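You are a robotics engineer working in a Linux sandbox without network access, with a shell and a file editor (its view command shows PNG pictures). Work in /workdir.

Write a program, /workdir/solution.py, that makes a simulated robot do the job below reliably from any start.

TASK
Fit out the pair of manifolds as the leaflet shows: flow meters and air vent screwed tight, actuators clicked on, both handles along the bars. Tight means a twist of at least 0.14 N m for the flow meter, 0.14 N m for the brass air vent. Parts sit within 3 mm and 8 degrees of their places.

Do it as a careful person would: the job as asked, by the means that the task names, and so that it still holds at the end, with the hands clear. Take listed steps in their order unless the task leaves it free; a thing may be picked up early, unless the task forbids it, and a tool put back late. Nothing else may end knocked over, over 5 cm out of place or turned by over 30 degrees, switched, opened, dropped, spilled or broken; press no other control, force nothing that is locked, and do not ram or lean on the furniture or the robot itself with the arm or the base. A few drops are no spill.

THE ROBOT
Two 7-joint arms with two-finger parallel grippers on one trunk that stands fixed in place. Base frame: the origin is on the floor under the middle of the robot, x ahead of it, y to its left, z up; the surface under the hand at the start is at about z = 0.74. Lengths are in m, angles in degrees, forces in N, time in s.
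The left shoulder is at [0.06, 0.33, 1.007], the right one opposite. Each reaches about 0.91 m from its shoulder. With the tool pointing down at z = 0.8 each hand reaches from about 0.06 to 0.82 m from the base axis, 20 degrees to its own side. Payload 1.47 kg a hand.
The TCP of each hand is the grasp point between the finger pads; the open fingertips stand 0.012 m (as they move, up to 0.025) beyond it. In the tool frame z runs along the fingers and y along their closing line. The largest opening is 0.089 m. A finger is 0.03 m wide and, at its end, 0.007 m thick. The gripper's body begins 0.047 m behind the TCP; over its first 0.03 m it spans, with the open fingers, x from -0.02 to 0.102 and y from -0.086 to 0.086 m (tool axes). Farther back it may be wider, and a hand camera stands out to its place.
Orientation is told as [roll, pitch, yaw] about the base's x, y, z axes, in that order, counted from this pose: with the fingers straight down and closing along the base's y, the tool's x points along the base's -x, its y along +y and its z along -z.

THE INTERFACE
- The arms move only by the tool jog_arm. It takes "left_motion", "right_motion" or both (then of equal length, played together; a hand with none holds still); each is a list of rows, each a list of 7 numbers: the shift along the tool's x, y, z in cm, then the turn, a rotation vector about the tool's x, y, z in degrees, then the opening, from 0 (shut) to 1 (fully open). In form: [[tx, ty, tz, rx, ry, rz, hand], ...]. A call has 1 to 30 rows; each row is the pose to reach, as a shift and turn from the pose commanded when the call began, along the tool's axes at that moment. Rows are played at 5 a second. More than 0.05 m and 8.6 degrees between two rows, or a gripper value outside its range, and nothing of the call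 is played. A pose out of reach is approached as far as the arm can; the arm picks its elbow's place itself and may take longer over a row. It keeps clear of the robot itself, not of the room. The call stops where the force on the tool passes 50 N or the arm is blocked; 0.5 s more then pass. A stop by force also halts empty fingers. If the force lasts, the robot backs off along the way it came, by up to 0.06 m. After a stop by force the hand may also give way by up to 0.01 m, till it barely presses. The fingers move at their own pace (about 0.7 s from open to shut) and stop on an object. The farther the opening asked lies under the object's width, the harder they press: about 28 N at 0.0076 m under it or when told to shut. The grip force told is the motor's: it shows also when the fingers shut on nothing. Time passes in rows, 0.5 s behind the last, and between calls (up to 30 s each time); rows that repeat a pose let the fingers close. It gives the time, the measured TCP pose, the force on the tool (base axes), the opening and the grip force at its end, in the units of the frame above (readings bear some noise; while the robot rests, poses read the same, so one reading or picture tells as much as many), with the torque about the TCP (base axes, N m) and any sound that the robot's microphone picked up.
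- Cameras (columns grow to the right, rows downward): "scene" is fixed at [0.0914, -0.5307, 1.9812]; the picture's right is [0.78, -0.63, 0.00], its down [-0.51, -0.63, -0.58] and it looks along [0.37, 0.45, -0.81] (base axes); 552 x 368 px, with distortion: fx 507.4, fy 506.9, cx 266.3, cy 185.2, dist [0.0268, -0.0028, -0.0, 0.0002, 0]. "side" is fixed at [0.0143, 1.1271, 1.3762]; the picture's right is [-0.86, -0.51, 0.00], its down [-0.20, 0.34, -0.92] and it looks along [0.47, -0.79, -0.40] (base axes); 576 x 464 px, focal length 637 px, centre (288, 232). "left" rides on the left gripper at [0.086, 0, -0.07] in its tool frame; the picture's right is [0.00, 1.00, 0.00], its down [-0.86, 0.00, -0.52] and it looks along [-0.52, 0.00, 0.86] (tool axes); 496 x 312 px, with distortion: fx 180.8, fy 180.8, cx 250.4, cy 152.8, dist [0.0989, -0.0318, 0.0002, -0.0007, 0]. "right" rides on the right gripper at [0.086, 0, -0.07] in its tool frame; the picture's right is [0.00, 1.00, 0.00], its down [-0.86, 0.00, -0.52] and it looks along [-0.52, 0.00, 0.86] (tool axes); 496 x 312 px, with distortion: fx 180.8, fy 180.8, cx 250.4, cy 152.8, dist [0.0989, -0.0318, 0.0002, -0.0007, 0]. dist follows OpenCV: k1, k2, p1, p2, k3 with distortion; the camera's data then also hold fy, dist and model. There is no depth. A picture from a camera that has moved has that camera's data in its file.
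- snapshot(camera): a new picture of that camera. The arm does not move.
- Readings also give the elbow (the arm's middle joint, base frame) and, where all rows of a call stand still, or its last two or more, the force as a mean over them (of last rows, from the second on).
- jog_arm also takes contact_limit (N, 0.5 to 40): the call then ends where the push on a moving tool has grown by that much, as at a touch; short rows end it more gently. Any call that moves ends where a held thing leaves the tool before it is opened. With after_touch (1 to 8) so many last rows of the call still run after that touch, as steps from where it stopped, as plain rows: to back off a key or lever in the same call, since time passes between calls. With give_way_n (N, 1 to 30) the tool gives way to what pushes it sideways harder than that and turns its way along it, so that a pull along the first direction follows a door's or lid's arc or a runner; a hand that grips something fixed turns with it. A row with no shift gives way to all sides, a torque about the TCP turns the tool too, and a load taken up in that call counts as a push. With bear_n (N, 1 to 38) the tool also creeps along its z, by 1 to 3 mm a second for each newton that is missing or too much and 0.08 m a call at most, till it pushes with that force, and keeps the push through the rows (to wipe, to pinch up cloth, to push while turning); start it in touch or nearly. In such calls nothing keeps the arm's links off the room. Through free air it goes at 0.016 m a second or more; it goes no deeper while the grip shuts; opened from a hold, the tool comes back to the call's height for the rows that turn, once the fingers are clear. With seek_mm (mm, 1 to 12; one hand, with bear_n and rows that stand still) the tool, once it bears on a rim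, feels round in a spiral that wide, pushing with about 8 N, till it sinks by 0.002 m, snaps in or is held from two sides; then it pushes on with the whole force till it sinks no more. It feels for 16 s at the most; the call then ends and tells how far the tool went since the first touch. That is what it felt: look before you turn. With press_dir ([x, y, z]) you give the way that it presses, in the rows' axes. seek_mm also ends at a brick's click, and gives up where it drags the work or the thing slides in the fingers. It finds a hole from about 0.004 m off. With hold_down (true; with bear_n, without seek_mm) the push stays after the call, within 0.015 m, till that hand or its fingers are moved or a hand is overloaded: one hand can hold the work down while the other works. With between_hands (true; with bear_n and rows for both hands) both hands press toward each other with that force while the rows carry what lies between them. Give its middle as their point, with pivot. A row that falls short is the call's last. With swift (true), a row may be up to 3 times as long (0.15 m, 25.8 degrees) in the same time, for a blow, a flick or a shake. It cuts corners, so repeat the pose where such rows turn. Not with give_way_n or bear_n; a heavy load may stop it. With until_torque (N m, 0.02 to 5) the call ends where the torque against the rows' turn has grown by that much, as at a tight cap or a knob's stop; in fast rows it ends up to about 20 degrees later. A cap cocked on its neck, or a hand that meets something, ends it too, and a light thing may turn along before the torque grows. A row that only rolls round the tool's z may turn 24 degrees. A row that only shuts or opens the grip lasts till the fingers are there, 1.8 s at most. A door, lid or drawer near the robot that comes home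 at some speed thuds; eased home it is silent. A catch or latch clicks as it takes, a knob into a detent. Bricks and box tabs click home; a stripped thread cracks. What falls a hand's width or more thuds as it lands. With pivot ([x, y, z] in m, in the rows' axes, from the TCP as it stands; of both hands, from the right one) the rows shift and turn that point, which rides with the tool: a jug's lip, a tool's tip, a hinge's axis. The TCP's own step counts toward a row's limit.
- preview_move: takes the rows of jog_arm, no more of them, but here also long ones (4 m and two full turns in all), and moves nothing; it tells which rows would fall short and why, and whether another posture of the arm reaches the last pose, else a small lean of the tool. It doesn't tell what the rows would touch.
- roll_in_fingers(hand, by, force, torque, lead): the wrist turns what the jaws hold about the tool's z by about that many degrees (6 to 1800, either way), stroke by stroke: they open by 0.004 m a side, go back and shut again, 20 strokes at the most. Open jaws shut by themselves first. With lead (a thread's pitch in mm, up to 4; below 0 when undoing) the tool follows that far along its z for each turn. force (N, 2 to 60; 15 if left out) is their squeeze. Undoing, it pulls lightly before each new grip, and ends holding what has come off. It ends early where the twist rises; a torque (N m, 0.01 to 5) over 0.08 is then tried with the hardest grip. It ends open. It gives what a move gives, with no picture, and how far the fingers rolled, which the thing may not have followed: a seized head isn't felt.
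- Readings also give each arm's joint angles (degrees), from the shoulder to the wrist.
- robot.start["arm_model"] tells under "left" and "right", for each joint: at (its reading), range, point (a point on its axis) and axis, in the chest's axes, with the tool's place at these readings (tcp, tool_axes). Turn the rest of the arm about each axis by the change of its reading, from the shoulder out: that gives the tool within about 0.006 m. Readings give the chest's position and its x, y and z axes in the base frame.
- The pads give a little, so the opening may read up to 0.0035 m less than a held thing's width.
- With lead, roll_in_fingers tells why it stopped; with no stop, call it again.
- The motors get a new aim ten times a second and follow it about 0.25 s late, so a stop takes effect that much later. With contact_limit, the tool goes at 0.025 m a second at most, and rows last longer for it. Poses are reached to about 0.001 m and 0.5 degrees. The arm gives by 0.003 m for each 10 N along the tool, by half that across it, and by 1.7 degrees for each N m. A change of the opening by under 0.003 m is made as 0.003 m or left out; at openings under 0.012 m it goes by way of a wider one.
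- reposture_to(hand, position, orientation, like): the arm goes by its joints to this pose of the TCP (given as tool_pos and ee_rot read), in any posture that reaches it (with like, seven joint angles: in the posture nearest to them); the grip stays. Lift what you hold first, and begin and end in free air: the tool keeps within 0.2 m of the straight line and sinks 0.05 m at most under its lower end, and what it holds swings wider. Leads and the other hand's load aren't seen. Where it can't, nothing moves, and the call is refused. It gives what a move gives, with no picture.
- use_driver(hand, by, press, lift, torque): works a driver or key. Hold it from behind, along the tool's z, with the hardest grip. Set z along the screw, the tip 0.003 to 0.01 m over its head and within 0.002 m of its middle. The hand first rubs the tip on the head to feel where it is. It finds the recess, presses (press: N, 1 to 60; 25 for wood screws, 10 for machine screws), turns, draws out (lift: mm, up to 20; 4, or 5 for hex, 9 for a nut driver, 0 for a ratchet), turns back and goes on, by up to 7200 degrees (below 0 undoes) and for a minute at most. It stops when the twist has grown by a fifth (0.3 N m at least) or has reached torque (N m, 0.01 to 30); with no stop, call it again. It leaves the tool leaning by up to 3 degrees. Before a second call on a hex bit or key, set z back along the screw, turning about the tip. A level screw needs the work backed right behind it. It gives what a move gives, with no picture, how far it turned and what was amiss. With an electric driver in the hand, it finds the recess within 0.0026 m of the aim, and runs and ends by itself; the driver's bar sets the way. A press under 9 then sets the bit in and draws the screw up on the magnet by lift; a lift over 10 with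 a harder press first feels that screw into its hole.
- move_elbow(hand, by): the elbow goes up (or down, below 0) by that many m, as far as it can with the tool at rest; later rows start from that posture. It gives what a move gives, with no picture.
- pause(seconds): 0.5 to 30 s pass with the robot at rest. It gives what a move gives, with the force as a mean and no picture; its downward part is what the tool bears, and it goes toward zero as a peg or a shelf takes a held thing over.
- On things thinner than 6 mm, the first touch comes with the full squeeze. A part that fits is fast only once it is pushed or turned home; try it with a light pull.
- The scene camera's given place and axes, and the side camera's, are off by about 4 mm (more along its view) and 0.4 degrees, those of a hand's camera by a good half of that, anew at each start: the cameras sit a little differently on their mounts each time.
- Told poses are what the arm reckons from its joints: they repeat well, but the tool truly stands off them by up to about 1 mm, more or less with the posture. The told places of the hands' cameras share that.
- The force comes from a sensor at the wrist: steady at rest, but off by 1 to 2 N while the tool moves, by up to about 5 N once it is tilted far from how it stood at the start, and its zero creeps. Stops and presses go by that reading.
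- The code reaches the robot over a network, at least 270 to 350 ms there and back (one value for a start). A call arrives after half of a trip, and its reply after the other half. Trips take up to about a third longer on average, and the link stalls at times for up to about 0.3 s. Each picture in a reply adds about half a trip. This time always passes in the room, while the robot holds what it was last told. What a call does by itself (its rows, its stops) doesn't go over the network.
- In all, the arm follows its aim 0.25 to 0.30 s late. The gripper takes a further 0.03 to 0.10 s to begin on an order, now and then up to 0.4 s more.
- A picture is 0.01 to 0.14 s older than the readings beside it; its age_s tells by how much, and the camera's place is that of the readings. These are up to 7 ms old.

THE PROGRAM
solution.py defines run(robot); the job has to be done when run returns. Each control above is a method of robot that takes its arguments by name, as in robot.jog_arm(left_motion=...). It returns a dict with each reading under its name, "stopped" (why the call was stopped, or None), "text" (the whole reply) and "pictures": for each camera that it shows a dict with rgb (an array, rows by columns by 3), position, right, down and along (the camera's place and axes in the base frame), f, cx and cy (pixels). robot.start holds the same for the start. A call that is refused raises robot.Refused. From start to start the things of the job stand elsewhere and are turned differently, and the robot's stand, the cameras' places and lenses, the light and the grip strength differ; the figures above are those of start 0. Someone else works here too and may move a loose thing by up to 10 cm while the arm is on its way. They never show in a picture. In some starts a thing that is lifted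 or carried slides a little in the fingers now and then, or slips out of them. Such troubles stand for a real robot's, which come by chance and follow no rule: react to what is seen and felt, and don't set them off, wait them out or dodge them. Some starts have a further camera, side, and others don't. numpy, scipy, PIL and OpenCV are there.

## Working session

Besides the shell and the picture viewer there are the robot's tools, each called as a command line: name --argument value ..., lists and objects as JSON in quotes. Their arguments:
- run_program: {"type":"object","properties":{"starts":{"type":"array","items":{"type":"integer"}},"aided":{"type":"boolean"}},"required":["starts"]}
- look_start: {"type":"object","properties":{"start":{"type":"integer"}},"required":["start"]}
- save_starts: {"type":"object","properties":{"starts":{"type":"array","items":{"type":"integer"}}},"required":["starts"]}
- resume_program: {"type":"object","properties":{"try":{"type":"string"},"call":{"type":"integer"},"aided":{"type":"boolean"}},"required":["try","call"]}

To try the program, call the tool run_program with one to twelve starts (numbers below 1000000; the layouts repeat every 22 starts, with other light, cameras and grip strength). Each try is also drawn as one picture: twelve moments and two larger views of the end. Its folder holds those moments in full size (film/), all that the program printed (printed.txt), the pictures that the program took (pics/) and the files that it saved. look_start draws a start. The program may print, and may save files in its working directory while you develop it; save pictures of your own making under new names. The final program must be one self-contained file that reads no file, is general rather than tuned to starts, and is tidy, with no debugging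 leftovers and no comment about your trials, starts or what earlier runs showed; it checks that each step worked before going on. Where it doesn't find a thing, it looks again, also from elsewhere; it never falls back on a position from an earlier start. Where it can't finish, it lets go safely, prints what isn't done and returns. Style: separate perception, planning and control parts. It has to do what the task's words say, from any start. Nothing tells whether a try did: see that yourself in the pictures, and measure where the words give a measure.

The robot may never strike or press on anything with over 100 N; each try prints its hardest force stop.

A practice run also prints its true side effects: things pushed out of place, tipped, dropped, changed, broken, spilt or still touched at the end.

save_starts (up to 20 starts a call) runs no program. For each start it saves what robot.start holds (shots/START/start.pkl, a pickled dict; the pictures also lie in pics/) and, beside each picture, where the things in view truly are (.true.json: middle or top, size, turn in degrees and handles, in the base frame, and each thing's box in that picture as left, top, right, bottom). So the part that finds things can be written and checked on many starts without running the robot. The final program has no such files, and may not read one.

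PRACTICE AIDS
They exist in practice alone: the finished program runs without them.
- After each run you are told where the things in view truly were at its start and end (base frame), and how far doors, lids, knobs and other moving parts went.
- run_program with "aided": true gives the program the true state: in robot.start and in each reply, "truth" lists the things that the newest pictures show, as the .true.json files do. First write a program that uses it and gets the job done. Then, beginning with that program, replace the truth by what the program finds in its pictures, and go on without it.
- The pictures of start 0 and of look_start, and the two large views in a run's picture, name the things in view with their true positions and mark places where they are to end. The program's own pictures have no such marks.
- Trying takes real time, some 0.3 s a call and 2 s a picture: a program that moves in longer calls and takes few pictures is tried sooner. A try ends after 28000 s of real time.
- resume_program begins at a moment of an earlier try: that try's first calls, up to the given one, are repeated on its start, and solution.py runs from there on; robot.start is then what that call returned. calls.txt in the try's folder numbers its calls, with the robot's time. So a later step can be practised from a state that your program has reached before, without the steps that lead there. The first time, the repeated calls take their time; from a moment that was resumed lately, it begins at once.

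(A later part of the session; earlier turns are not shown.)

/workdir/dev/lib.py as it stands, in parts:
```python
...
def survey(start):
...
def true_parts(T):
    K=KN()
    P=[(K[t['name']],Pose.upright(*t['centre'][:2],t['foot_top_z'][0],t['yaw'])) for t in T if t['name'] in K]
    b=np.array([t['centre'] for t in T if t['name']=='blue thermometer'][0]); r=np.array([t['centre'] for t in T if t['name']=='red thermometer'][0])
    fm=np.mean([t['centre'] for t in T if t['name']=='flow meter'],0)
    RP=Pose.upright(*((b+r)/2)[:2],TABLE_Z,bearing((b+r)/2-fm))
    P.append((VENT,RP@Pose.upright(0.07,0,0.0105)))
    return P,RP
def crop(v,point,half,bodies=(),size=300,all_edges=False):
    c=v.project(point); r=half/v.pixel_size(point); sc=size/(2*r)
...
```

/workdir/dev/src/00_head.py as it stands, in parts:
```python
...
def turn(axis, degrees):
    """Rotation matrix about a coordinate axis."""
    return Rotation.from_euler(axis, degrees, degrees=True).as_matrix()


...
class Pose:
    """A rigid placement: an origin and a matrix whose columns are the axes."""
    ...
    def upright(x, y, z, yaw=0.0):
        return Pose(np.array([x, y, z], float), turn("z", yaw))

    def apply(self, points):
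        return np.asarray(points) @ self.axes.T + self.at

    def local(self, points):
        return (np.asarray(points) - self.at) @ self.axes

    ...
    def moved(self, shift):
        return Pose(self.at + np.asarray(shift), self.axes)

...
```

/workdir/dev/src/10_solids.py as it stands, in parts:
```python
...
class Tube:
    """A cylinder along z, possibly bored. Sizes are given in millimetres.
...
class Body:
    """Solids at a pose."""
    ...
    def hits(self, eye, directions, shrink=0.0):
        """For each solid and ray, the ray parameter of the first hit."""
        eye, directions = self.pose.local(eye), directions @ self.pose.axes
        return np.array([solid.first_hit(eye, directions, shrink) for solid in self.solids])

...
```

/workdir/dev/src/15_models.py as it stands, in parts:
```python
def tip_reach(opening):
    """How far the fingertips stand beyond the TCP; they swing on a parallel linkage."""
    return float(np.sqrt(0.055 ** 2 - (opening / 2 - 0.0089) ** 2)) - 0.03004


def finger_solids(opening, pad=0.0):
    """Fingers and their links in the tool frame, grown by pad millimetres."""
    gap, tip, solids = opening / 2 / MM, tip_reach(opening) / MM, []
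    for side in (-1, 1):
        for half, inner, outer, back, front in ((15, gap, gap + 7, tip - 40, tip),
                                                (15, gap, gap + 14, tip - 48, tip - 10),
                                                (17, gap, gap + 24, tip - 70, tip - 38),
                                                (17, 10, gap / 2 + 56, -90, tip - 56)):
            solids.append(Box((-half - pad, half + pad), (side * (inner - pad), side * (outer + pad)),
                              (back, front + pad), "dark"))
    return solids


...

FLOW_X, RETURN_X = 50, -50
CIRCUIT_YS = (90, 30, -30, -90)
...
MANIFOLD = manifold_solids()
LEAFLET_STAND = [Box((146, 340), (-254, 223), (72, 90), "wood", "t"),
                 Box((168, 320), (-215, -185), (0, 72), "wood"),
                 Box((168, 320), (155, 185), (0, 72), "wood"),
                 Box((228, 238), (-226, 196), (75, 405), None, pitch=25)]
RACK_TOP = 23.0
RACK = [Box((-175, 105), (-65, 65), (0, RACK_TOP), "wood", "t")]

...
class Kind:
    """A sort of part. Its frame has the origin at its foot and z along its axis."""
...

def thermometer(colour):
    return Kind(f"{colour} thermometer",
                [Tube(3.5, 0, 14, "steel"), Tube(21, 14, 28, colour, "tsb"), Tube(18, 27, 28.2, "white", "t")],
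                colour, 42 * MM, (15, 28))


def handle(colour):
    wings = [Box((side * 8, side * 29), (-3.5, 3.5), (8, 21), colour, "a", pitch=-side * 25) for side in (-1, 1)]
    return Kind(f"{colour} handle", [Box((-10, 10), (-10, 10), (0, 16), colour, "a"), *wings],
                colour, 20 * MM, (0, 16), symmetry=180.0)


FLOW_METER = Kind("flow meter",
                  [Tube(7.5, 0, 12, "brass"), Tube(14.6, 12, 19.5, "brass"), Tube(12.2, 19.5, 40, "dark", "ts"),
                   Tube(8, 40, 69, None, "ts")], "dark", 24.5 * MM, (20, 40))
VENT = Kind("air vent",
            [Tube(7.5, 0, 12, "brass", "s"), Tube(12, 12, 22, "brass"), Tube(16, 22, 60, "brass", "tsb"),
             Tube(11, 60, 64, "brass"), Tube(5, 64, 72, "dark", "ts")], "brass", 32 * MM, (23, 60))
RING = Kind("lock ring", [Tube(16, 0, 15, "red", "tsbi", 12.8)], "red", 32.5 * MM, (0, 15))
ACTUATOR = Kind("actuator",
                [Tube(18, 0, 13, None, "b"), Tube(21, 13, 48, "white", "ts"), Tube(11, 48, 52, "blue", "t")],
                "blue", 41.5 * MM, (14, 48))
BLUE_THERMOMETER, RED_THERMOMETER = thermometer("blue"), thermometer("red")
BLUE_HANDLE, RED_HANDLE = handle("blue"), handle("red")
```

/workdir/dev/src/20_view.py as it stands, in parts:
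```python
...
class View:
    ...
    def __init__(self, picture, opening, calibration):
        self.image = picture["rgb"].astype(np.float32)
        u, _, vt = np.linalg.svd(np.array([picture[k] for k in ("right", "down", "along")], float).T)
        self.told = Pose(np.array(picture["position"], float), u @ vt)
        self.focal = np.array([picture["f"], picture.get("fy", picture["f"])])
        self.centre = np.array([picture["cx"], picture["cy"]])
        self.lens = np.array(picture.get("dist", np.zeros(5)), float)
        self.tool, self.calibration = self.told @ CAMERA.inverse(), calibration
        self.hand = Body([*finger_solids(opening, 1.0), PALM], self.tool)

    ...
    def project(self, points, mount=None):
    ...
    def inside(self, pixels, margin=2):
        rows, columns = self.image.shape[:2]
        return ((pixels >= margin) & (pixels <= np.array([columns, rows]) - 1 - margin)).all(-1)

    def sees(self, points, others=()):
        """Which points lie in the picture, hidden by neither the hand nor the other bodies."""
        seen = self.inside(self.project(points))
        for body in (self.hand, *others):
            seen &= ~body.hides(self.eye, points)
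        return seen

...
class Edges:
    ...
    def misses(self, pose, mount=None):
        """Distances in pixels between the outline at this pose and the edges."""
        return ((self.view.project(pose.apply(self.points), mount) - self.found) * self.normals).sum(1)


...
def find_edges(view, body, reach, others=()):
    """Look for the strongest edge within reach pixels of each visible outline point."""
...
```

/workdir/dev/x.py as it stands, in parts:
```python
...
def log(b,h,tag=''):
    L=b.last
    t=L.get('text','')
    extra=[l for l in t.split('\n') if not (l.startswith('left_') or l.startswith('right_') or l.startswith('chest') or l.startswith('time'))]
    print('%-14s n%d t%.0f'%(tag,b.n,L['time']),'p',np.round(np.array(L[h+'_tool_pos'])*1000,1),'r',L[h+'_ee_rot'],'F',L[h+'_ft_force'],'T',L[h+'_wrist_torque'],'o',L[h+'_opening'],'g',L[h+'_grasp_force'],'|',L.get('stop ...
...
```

View /workdir/v/a.png

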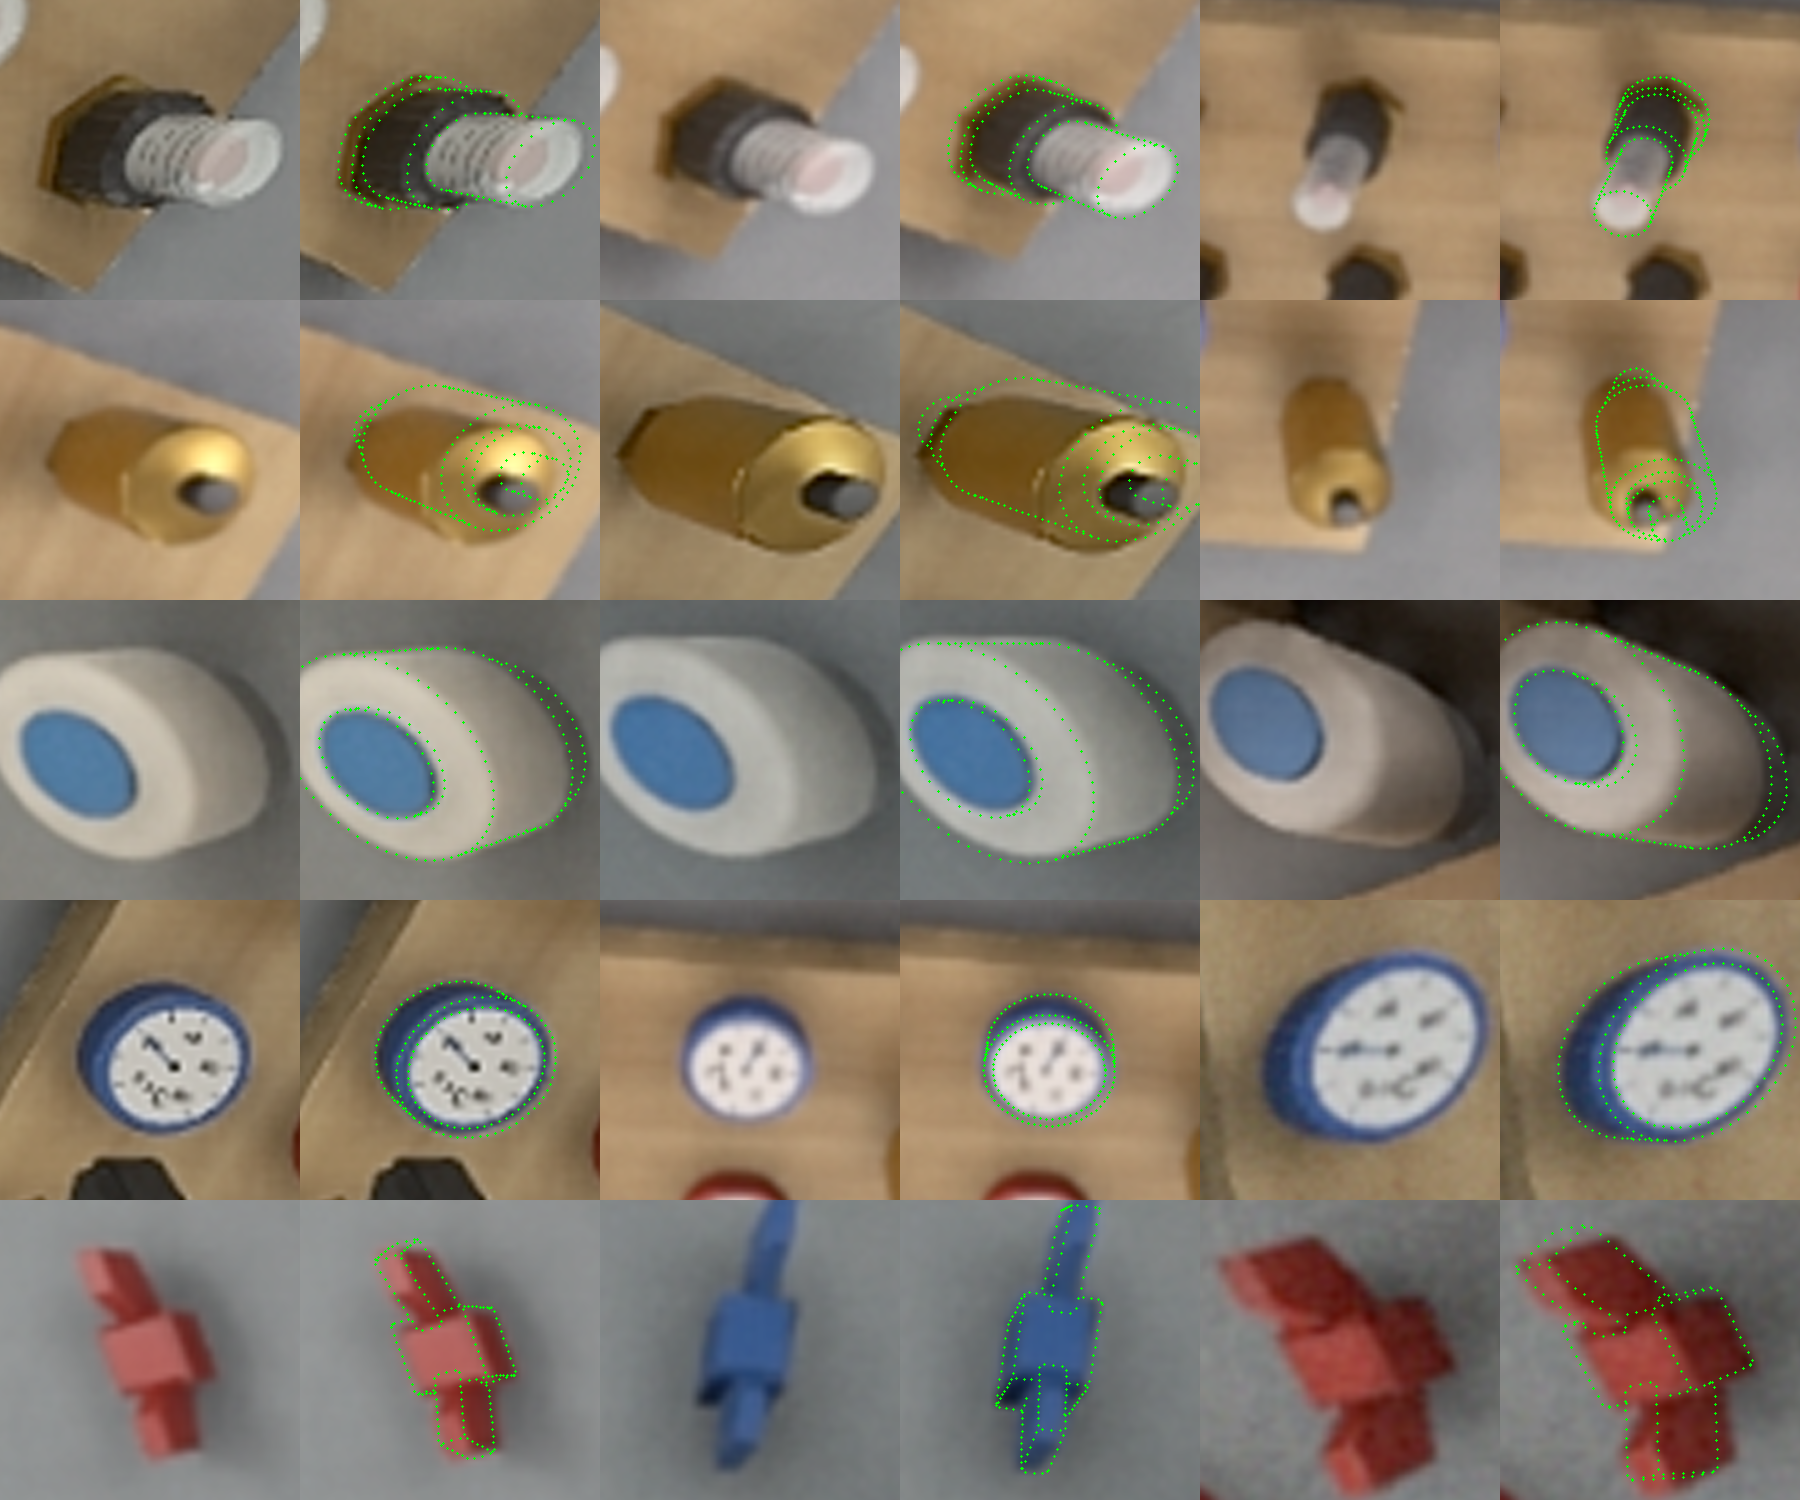

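```bash
cd /workdir; cat > /tmp/t5.py <<'E'
exec(open('/workdir/dev/lib.py').read())
import scipy.sparse as sp, scipy.sparse.linalg as spl
name=sys.argv[1]
# edges: name,type,r,z(or z0,z1)
SPEC={'meter':([Tube(7.5,0,12,None),Tube(13.5,12,19.5,None),Tube(11.5,19.5,39,None),Tube(7,39,68,None)],
               [['tubetop','c',7.7,69],['tubeside','s',7.8,43,67],['bodytop','c',11.5,40.3],['bodyside','s',12.2,21,38],['bodybot','c',12.2,19.7],['tubebot','c',7.8,40.3]]),
      'vent':([Tube(11,12,20,None),Tube(15,21,57,None),Tube(4,57,70,None)],
               [['captop','c',4.5,71],['capside','s',4.5,63,70],['capbot','c',4.7,62],['bodytop','c',15.8,58],['bodyside','s',16,23,56],['bodybot','c',16,21]]),
      'actuator':([Tube(17,0,13,None),Tube(20,14,49,None)],
               [['disc','c',11,52],['top','c',20.5,50],['side','s',21,15,48],['bot','c',21,14],['foot','c',18,0.3]]),
      'thermometer':([Tube(19.5,15,26.5,None)],[['dial','c',18,28],['top','c',20.5,27],['side','s',21,16,26],['bot','c',20.7,14.5]]),
      'ring':([Tube(15.3,0.5,14.3,None,bore=13.4)],[['in','c',12.8,15],['top','c',16,15],['side','s',16,1,14],['bot','c',16,0],['inbot','c',12.8,0]])}
core,spec=SPEC[name]
inst=[]
for s in range(22,44):
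    V,T,M=survey(s); P,RP=true_parts(T)
    B=[Body(k.solids,p) for k,p in P]+[Body(MANIFOLD,M),Body(LEAFLET_STAND,M)]
    R=Body([Box((-160,90),(-65,65),(0,22),'wood')],RP)
    for i,(k,p) in enumerate(P):
        if k.name.split()[-1]!=name: continue
        vs=[]
        for v in V['left']+V['right']:
            c=p.apply([0,0,k.height/2])
            if np.linalg.norm(c-v.eye)>0.36 or not v.inside(v.project(c),30): continue
            if v.sees(p.apply(np.array([[x,y,k.height] for x in (-.02,.02) for y in (-.02,.02)])),B[:i]+B[i+1:]).all(): vs.append(v)
        if len(vs)>=2: inst.append([p,vs,[b for b in B[:i]+B[i+1:] if np.linalg.norm(b.pose.at-p.at)<0.1 or len(b.solids)>5]+[R]])
inst=inst[:50]
print(len(inst),sum(len(i[1]) for i in inst))
def pts(e,eye):
    if e[1]=='c': return Tube(e[2],e[3]-1,e[3],None,'t').outline(eye,0.003)
    return Tube(e[2],e[3],e[4],None,'s').outline(eye,0.003)
class Fake:
    def __init__(s,p,pt): s.pose=p; s.pt=pt
    def outline(s,eye,step): return s.pt
for it,reach in enumerate((5,4,3,2,1.5,1.5) if name=='vent' else (2.5,2,1.5,1.5)):
    rows=[];n=len(spec)*2
    for ii,(p,vs,oth) in enumerate(inst):
        for v in vs:
            for j,e in enumerate(spec):
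                if name=='vent' and it<2 and e[0] not in('bodyside','captop','bodytop'): continue
                a,t=pts(e,p.local(v.eye))
                if not len(a): continue
                E=find_edges(v,Fake(p,(a,t)),reach,oth+[Body(core,p)])
                if not len(E.points): continue
                m=E.misses(p); base=v.project(p.apply(E.points))
                def d(dl): return ((v.project(p.apply(E.points)+dl*1e-4)-base)*E.normals).sum(1)*10
                rad=E.points*[1,1,0]; rad=rad/np.linalg.norm(rad,axis=1,keepdims=True)@p.axes.T
                J=np.zeros((len(m),n+2*len(inst)),np.float32); J[:,2*j]=d(rad); J[:,2*j+1]=d(UP)*(e[1]=='c'); J[:,n+2*ii]=d(np.array([1,0,0.])); J[:,n+2*ii+1]=d(np.array([0,1,0.]))
                rows.append((J,m,E.weights,np.full(len(m),j)))
    J,m,w,g=(np.concatenate(c) for c in zip(*rows)); x=np.zeros(J.shape[1])
    for k in range(8):
        r=m+J@x; W=w/(1+(r/(reach/4))**2)
        x=np.linalg.solve(J.T@(J*W[:,None])+np.eye(len(x))*0.05,-J.T@(W*m))
    if name=='vent' and it<2: x[:n]=0
    for j,e in enumerate(spec):
        e[2]+=x[2*j]
        if e[1]=='c': e[3]+=x[2*j+1]
    for ii,I in enumerate(inst): I[0]=I[0].moved([x[n+2*ii]*MM,x[n+2*ii+1]*MM,0])
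for j,e in enumerate(spec): print(name,e[0],np.round(e[2:],2),'n',(g==j).sum(),'w %.2f'%w[g==j].mean(),'mad %.2f'%np.median(np.abs(r[g==j])),'in %.2f'%(np.abs(r[g==j])<0.5).mean())
E
export OMP_NUM_THREADS=1; ( (python3 /tmp/t5.py meter; python3 /tmp/t5.py vent; python3 /tmp/t5.py thermometer) > /tmp/o1 2>&1 & (python3 /tmp/t5.py actuator; python3 /tmp/t5.py ring) > /tmp/o2 2>&1; wait); cat /tmp/o1 /tmp/o2
```

```text
50 103
meter tubetop [ 7.93 65.57] n 1561 w 0.95 mad 0.27 in 0.74
meter tubeside [ 7.83 43.   67.  ] n 1647 w 0.97 mad 0.20 in 0.86
meter bodytop [12.34 37.87] n 2166 w 0.79 mad 0.32 in 0.65
meter bodyside [12.44 21.   38.  ] n 1236 w 0.99 mad 0.30 in 0.71
meter bodybot [13.81 13.07] n 1945 w 0.98 mad 0.41 in 0.59
meter tubebot [ 8.13 40.67] n 1158 w 0.94 mad 0.28 in 0.70
7 17
vent captop [ 4.96 65.71] n 141 w 1.00 mad 0.33 in 0.62
vent capside [ 4.79 63.   70.  ] n 68 w 1.00 mad 0.25 in 0.87
vent capbot [ 4.9  61.02] n 126 w 1.00 mad 0.26 in 0.82
vent bodytop [15.26 56.62] n 512 w 0.93 mad 0.31 in 0.71
vent bodyside [15.56 23.   56.  ] n 373 w 0.96 mad 0.30 in 0.68
vent bodybot [15.49 21.06] n 293 w 0.85 mad 0.29 in 0.70
/tmp/t5.py:59: RuntimeWarning: Mean of empty slice.
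  for j,e in enumerate(spec): print(name,e[0],np.round(e[2:],2),'n',(g==j).sum(),'w %.2f'%w[g==j].mean(),'mad %.2f'%np.median(np.abs(r[g==j])),'in %.2f'%(np.abs(r[g==j])<0.5).mean())
numpy/_core/_methods.py:144: RuntimeWarning: invalid value encountered in divide
  ret = ret.dtype.type(ret / rcount)
numpy/_core/fromnumeric.py:3860: RuntimeWarning: Mean of empty slice.
  return _methods._mean(a, axis=axis, dtype=dtype,
numpy/_core/_methods.py:144: RuntimeWarning: invalid value encountered in scalar divide
  ret = ret.dtype.type(ret / rcount)
33 73
thermometer dial [17.3  27.31] n 2628 w 1.00 mad 0.15 in 0.96
thermometer top [17.3  27.31] n 2628 w 1.00 mad 0.15 in 0.96
thermometer side [21.13 16.   26.  ] n 420 w 0.99 mad 0.17 in 0.91
thermometer bot [19.21  9.9 ] n 0 w nan mad nan in nan
43 92
actuator disc [10.96 52.25] n 2024 w 1.00 mad 0.19 in 0.88
actuator top [20.69 47.79] n 3956 w 0.97 mad 0.22 in 0.82
actuator side [21. 15. 48.] n 2024 w 0.99 mad 0.21 in 0.88
actuator bot [21.31 17.26] n 2316 w 0.97 mad 0.17 in 0.89
actuator foot [21.31 17.23] n 2311 w 0.97 mad 0.17 in 0.89
6 12
ring in [12.4 13.5] n 300 w 0.99 mad 0.24 in 0.75
ring top [17.04 13.42] n 420 w 0.97 mad 0.29 in 0.69
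ring side [16.86  1.   14.  ] n 96 w 0.97 mad 0.28 in 0.76
ring bot [17.17  2.04] n 278 w 0.96 mad 0.30 in 0.73
ring inbot [12.73  1.95] n 169 w 0.88 mad 0.46 in 0.55
```

```bash
cd /workdir; ls runs/006_start0/*.pkl runs/007_start0/*.pkl runs/010_start0/*.pkl runs/011_start0/*.pkl | tr '\n' ' '; python3 dev/mont.py v/b.png $(ls runs/006_start0/*_grip.pkl) $(ls runs/010_start0/*_over.pkl) $(ls runs/011_start0/*.pkl) -c 4 -s 1.6 --crop 110 20 390 312
```

```text
runs/006_start0/act_0.pkl runs/006_start0/act_1.pkl runs/006_start0/act_grip.pkl runs/006_start0/act_own.pkl runs/006_start0/act_pre.pkl runs/006_start0/flow_0.pkl runs/006_start0/flow_1.pkl runs/006_start0/flow_grip.pkl runs/006_start0/flow_own.pkl runs/006_start0/flow_pre.pkl runs/006_start0/handle_0.pkl runs/006_start0/handle_1.pkl runs/006_start0/handle_grip.pkl runs/006_start0/handle_own.pkl runs/006_start0/handle_pre.pkl runs/006_start0/left_m0.pkl runs/006_start0/left_m1.pkl runs/006_start0/left_m2.pkl runs/006_start0/left_m3.pkl runs/006_start0/left_m4.pkl runs/006_start0/left_m5.pkl runs/006_start0/left_m6.pkl runs/006_start0/left_m7.pkl runs/006_start0/right_m0.pkl runs/006_start0/right_m1.pkl runs/006_start0/right_m2.pkl runs/006_start0/right_m3.pkl runs/006_start0/right_m4.pkl runs/006_start0/right_m5.pkl runs/006_start0/right_m6.pkl runs/006_start0/right_m7.pkl runs/006_start0/ring_0.pkl runs/006_start0/ring_1.pkl runs/006_start0/ring_grip.pkl runs/006_start0/ring_own.pkl runs/006_start0/ring_pre.pkl runs/006_start0/thermo_0.pkl runs/006_start0/thermo_1.pkl runs/006_start0/thermo_grip.pkl runs/006_start0/thermo_own.pkl runs/006_start0/thermo_pre.pkl runs/006_start0/vent_0.pkl runs/006_start0/vent_1.pkl runs/006_start0/vent_grip.pkl runs/006_start0/vent_own.pkl runs/006_start0/vent_pre.pkl runs/007_start0/down.pkl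 runs/007_start0/end.pkl runs/007_start0/grip.pkl runs/007_start0/over.pkl runs/010_start0/red butterfly handle_end.pkl runs/010_start0/red butterfly handle_in.pkl runs/010_start0/red butterfly handle_over.pkl runs/010_start0/red lock ring_end.pkl runs/010_start0/red lock ring_in.pkl runs/010_start0/red lock ring_over.pkl runs/010_start0/red thermometer_end.pkl runs/010_start0/red thermometer_in.pkl runs/010_start0/red thermometer_over.pkl runs/010_start0/valve actuator_end.pkl runs/010_start0/valve actuator_in.pkl runs/010_start0/valve actuator_over.pkl runs/011_start0/act_end.pkl runs/011_start0/vent.pkl runs/011_start0/vent_end.pkl [ WARN:0@0.022] global loadsave.cpp:275 findDecoder imread_('runs/010_start0/red'): can't open/read file: check file path/integrity
Traceback (most recent call last):
  File "/workdir/dev/mont.py", line 23, in <module>
    a=a.parse_args(); mont(a.f,a.out,a.c,a.s,a.r,a.crop)
                      ~~~~^^^^^^^^^^^^^^^^^^^^^^^^^^^^^^
  File "/workdir/dev/mont.py", line 11, in mont
    if crop: im=im[crop[1]:crop[3],crop[0]:crop[2]]
                ~~^^^^^^^^^^^^^^^^^^^^^^^^^^^^^^^^^
TypeError: 'NoneType' object is not subscriptable
```

View /workdir/v/b.png

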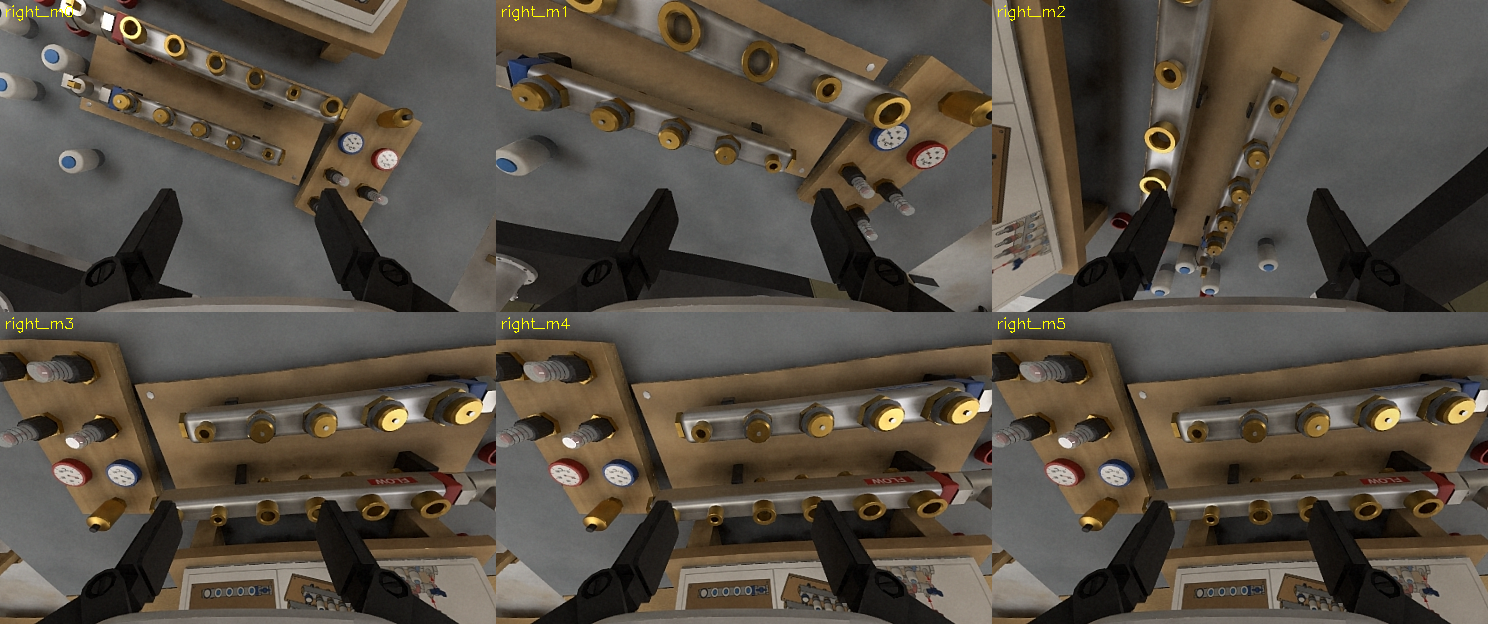

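```bash
cd /workdir; python3 dev/mont.py v/b.png runs/006_start0/*_grip.pkl runs/010_start0/*_over.pkl runs/007_start0/over.pkl runs/011_start0/vent*.pkl runs/010_start0/*ring_in.pkl runs/010_start0/*dle_in.pkl -c 5 -s 1.4 --crop 110 20 390 312
```

```text
(no output)
```

View /workdir/v/b.png

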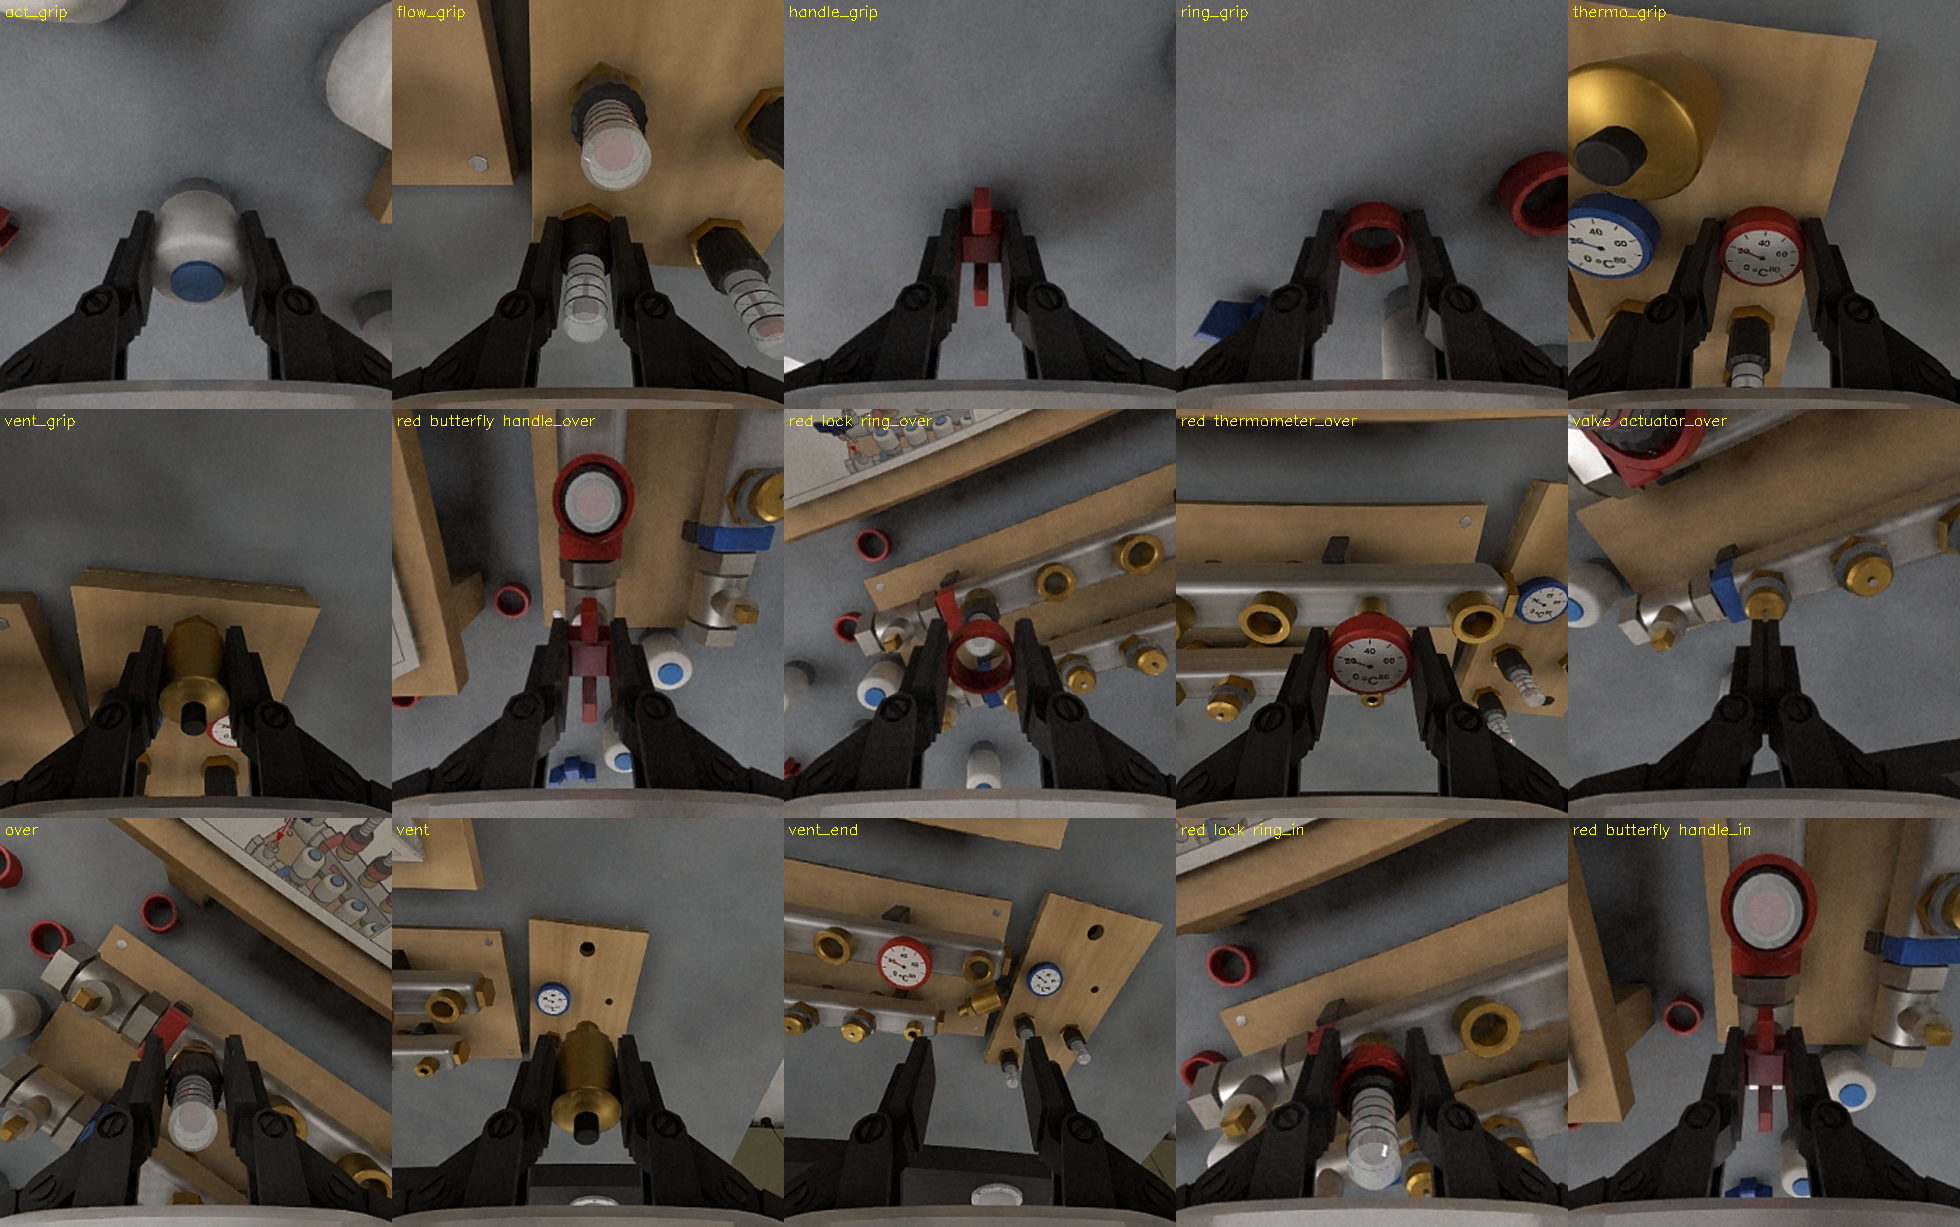

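```bash
cd /workdir; python3 - <<'E'
s=open('dev/src/15_models.py').read()
a=s.index('def finger_solids'); b=s.index('FLOW_X, RETURN_X')
s=s[:a]+'''def finger_solids(opening):
    """Fingers and their links in the tool frame."""
    gap, tip, solids = opening / 2 / MM, tip_reach(opening) / MM, []
    for side in (-1, 1):
        for half, inner, outer, back, front in ((15.5, gap, gap + 7, tip - 40, tip),
                                                (6, gap, gap + 10.5, tip - 40, tip - 12),
                                                (15.5, gap, gap + 18, tip - 56, tip - 38),
                                                (8, gap, gap + 33, tip - 70, tip - 48),
                                                (15.5, gap / 2, 26 + 0.8 * gap, -60, tip - 54),
                                                (8, 30, 52 + 0.77 * gap, -92, tip - 62)):
            solids.append(Box((-half, half), (side * inner, side * outer), (back, front), "dark"))
    return solids


CAMERA = Pose(np.array([85.5, 0.0, -70.4]) * MM, turn("y", -31.13) @ turn("z", 90))
PALM = Box((-22, 22), (-51, 51), (-85, -47), "white")
WRIST = [Box((-32, 32), (-51, 51), (-120, -85), "white"),
         Box((-39, 39), (-51, 51), (-180, -120), "white"),
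         Box((-50, 50), (-50, 50), (-300, -180), "white"),
         Box((-56, -20), (-16, 16), (-130, -88), "dark"),
         Box((25, 92), (-7, 7), (-107, -93), "dark", pitch=-42),
         Box((72, 100), (-15, 15), (-86, -57), "dark", pitch=-31)]

'''+s[b:]
s=s.replace('''                 Box((168, 320), (-215, -185), (0, 72), "wood"),
                 Box((168, 320), (155, 185), (0, 72), "wood"),''','''                 Box((156, 330), (-224, -186), (0, 72), "wood"),
                 Box((156, 330), (155, 193), (0, 72), "wood"),''')
s=s.replace('''RACK_TOP = 23.0
RACK = [Box((-175, 105), (-65, 65), (0, RACK_TOP), "wood", "t")]''','''RACK_TOP = 22.0
RACK = [Box((-125, 125), (-65, 65), (0, RACK_TOP), "wood", "t")]''')
a=s.index('def thermometer')
s=s[:a]+'''def thermometer(colour):
    return Kind(f"{colour} thermometer",
                [Tube(3.5, 0, 14, "steel"), Tube(21, 14, 27, colour, "sb"), Tube(17.3, 26, 27.6, "white", "t")],
                colour, 42 * MM, (15, 28))


def handle(colour):
    wings = [Box((side * 8, side * 28), (-3.2, 3.2), (6.5, 21), colour, "a", pitch=-side * 25) for side in (-1, 1)]
    return Kind(f"{colour} handle", [Box((-10, 10), (-10, 10), (0, 16), colour, "a"), *wings],
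                colour, 20 * MM, (0, 16), symmetry=180.0)


FLOW_METER = Kind("flow meter",
                  [Tube(7.5, 0, 12, "brass"), Tube(14.2, 12, 19.5, "brass"), Tube(12.3, 19.5, 39, "dark", "ts"),
                   Tube(7.85, 39, 66.5, None, "ts")], "dark", 24.5 * MM, (20, 40))
VENT = Kind("air vent",
            [Tube(7.5, 0, 12, "brass", "s"), Tube(12, 12, 21, "brass"), Tube(15.7, 21, 56.6, "brass", "tsb"),
             Tube(10, 56.6, 60, "brass"), Tube(4.9, 60, 67, "dark", "ts")], "brass", 31.6 * MM, (22, 56))
RING = Kind("lock ring", [Tube(16.6, 0, 14.5, "red", "tsbi", 12.6)], "red", 32.8 * MM, (0, 15))
ACTUATOR = Kind("actuator",
                [Tube(18, 0, 17.2, "steel"), Tube(21, 17.2, 47.8, "pale", "sb"), Tube(19, 47.8, 51, "white"),
                 Tube(11, 48, 52.2, "blue", "t")], "blue", 41.5 * MM, (18, 48))
BLUE_THERMOMETER, RED_THERMOMETER = thermometer("blue"), thermometer("red")
BLUE_HANDLE, RED_HANDLE = handle("blue"), handle("red")
'''
open('dev/src/15_models.py','w').write(s)
s=open('dev/src/20_view.py').read()
s=s.replace("finger_solids(opening, 1.0)","finger_solids(opening)")
open('dev/src/20_view.py','w').write(s)
s=open('dev/lib.py').read()
s=s.replace("    return P,RP\n","    return P,RP@Pose.upright(-0.035,0,0)\n")
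open('dev/lib.py','w').write(s)
E
cat > /tmp/t6.py <<'E'
exec(open('/workdir/dev/lib.py').read())
rng=np.random.default_rng(0); D={}
gx,gy=np.meshgrid(np.arange(0,496,2),np.arange(0,312,2)); px=np.c_[gx.ravel(),gy.ravel()].astype(float)
for s in range(22,44):
    V,T,M=survey(s); P,RP=true_parts(T)
    B=[(k.name,Body(k.solids,p)) for k,p in P]+[('man',Body(MANIFOLD,M)),('stand',Body(LEAFLET_STAND,M)),('rack',Body(RACK,RP)),('table',Body([Box((400,950),(-500,620),(-10,0),'table')],Pose.upright(0,0,TABLE_Z)))]
    for v in [V['left'][i] for i in (2,4,7)]+[V['right'][i] for i in (2,4,5)]:
        rays=v.rays(px); names=[];best=np.full(len(px),np.inf);lab=np.full(len(px),-1)
        for n,b in B+[('hand',v.hand)]:
            c=b.pose.at-v.eye
            sel=np.where(np.linalg.norm(np.cross(rays,c),axis=1)/np.linalg.norm(rays,axis=1)<(0.08 if n not in('man','stand','rack','table','hand') else 9))[0]
            H=b.hits(v.eye,rays[sel])
            for j,so in enumerate(b.solids):
                nm=f'{n}:{so.colour}'
                if nm not in names: names.append(nm)
                m=H[j]<best[sel]; best[sel[m]]=H[j][m]; lab[sel[m]]=names.index(nm)
        L=lab.reshape(gx.shape).astype(np.float32); k=np.ones((3,3),np.uint8)
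        pure=((cv2.erode(L,k)==L)&(cv2.dilate(L,k)==L)).ravel()
        col=cv2.GaussianBlur(v.image,(0,0),0.7)[::2,::2].reshape(-1,3)/v.calibration.table
        for j,nm in enumerate(names):
            c=col[(lab==j)&pure]
            if len(c): D.setdefault(nm,[]).append(np.c_[c[rng.permutation(len(c))[:150]],np.full(min(150,len(c)),s)])
    print(s,np.round(V['left'][0].calibration.table),np.round(V['right'][0].calibration.table),end='; ')
print()
D={k:np.vstack(x) for k,x in D.items()}; pickle.dump(D,open('/tmp/cols.pkl','wb'))
for k in sorted(D,key=lambda k:k.split(':')[1]):
    t=np.log(D[k][:,:3]+0.06); f=np.c_[t[:,0]-t[:,1],t[:,2]-t[:,1],t.mean(1)]
    print('%-24s%6d'%(k,len(t)),*[np.round(np.percentile(f[:,i],[3,20,50,80,97]),2) for i in range(3)])
E
python3 /tmp/t6.py
```

```text
22 [103. 108. 109.] [ 95.  99. 100.]; 23 [109. 110. 111.] [94. 95. 92.]; 24 [98. 93. 88.] [96. 96. 93.]; 25 [108. 138. 157.] [129. 130. 128.]; 26 [85. 89. 91.] [109. 121. 127.]; 27 [123. 119. 114.] [131. 127. 120.]; 28 [109. 104.  99.] [106. 101.  97.]; 29 [105. 107. 105.] [115. 113. 110.]; 30 [ 94. 102. 111.] [77. 81. 88.]; 31 [66. 72. 76.] [79. 86. 92.]; 32 [100. 100. 103.] [93. 94. 96.]; 33 [109. 107. 104.] [110. 110. 109.]; 34 [101. 104. 102.] [90. 91. 88.]; 35 [101. 106. 110.] [130. 126. 125.]; 36 [103.  99.  95.] [93. 95. 93.]; 37 [107. 105.  98.] [91. 90. 84.]; 38 [115. 115. 107.] [122. 127. 125.]; 39 [104. 106. 106.] [119. 114. 107.]; 40 [107. 109. 109.] [112. 110. 112.]; 41 [84. 90. 95.] [86. 91. 94.]; 42 [101. 103. 100.] [103. 104.  98.]; 43 [105. 103. 102.] [91. 91. 91.]; 
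flow meter:None           5320 [0.01 0.04 0.08 0.13 0.21] [-0.1  -0.06 -0.04 -0.02 -0.01] [-0.3  -0.1   0.16  0.41  0.72]
man:None                  4134 [0.27 0.33 0.39 0.44 0.52] [-1.5  -1.28 -1.09 -0.91 -0.68] [-1.72 -1.45 -1.22 -1.   -0.65]
stand:None               12705 [0.03 0.05 0.07 0.15 0.28] [-0.4  -0.17 -0.07 -0.06 -0.03] [-0.72 -0.26  0.25  0.42  0.58]
blue thermometer:blue     1147 [-0.4  -0.33 -0.24 -0.16 -0.  ] [0.23 0.39 0.45 0.5  0.55] [-1.2  -0.97 -0.78 -0.57 -0.25]
blue handle:blue          2188 [-0.57 -0.47 -0.34 -0.2  -0.13] [0.3  0.39 0.49 0.55 0.6 ] [-1.11 -0.82 -0.47 -0.09  0.11]
actuator:blue             4032 [-0.52 -0.48 -0.42 -0.35 -0.26] [0.28 0.33 0.35 0.38 0.39] [-0.25 -0.1  -0.02  0.06  0.17]
man:blue                  1638 [-0.48 -0.38 -0.29 -0.09  0.09] [0.01 0.27 0.47 0.52 0.56] [-0.8  -0.63 -0.49 -0.35 -0.14]
flow meter:brass           207 [0.34 0.4  0.43 0.45 0.48] [-1.34 -1.17 -1.05 -0.95 -0.81] [-1.37 -1.13 -1.02 -0.89 -0.71]
man:brass                19793 [0.08 0.22 0.26 0.3  0.41] [-1.06 -0.82 -0.71 -0.61 -0.26] [-1.16 -0.73 -0.4   0.06  0.64]
air vent:brass            5290 [0.16 0.25 0.3  0.42 0.47] [-1.28 -1.09 -0.8  -0.67 -0.33] [-0.95 -0.74 -0.48 -0.11  0.41]
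flow meter:dark           3518 [0.05 0.11 0.15 0.19 0.24] [-0.36 -0.25 -0.18 -0.11 -0.05] [-1.56 -1.41 -1.25 -1.04 -0.75]
hand:dark                19800 [-0.01  0.03  0.06  0.09  0.15] [-0.16 -0.1  -0.06 -0.03  0.01] [-2.05 -1.42 -1.15 -0.94  0.1 ]
air vent:dark              157 [0.05 0.11 0.19 0.24 0.27] [-0.69 -0.58 -0.46 -0.18 -0.05] [-1.18 -0.7  -0.43 -0.03  0.39]
actuator:pale             8246 [0.03 0.04 0.06 0.08 0.12] [-0.14 -0.09 -0.07 -0.06 -0.05] [-0.44 -0.19 -0.01  0.13  0.27]
lock ring:red             4560 [0.57 0.9  1.13 1.3  1.5 ] [-0.28 -0.18 -0.12 -0.07 -0.02] [-1.92 -1.54 -1.14 -0.75 -0.25]
red handle:red            2555 [0.55 0.79 1.03 1.19 1.33] [-0.21 -0.15 -0.1  -0.05 -0.02] [-1.3  -1.02 -0.63 -0.22  0.12]
man:red                   2816 [0.2  0.63 0.78 1.02 1.2 ] [-0.35 -0.2  -0.12 -0.06 -0.03] [-1.01 -0.67 -0.43 -0.24 -0.07]
red thermometer:red        853 [0.75 0.97 1.09 1.16 1.25] [-0.56 -0.46 -0.38 -0.27 -0.12] [-1.39 -1.24 -1.08 -0.87 -0.48]
actuator:steel            1187 [-0.02  0.01  0.02  0.05  0.11] [-0.13 -0.06 -0.02 -0.01  0.01] [-1.18 -0.94 -0.75 -0.59 -0.01]
man:steel                19747 [0.02 0.04 0.07 0.13 0.22] [-0.32 -0.16 -0.08 -0.04 -0.01] [-0.67 -0.37 -0.06  0.27  0.62]
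table:table              19800 [-0.02 -0.01 -0.    0.01  0.08] [-0.09 -0.01  0.    0.01  0.02] [-1.04 -0.18  0.01  0.13  0.26]
blue thermometer:white    4921 [-0.01  0.02  0.04  0.05  0.06] [-0.07 -0.05 -0.04 -0.02  0.02] [0.23 0.43 0.57 0.67 0.83]
actuator:white            2481 [0.02 0.03 0.04 0.05 0.06] [-0.07 -0.05 -0.05 -0.04 -0.01] [0.12 0.36 0.48 0.56 0.65]
red thermometer:white     3830 [0.02 0.04 0.05 0.06 0.12] [-0.06 -0.05 -0.05 -0.04 -0.03] [0.27 0.45 0.57 0.66 0.78]
hand:white                6972 [0.03 0.04 0.05 0.07 0.1 ] [-0.11 -0.07 -0.05 -0.03 -0.02] [-1.31  0.14  0.34  0.44  0.54]
man:wood                 19800 [0.18 0.2  0.22 0.24 0.28] [-0.44 -0.37 -0.33 -0.31 -0.27] [-1.   -0.47 -0.2  -0.02  0.18]
stand:wood               13421 [0.06 0.2  0.22 0.25 0.3 ] [-0.46 -0.4  -0.34 -0.3  -0.07] [-0.74 -0.36 -0.04  0.11  0.31]
rack:wood                13286 [0.18 0.21 0.22 0.24 0.27] [-0.44 -0.39 -0.37 -0.34 -0.31] [-0.62 -0.21 -0.    0.13  0.25]
```

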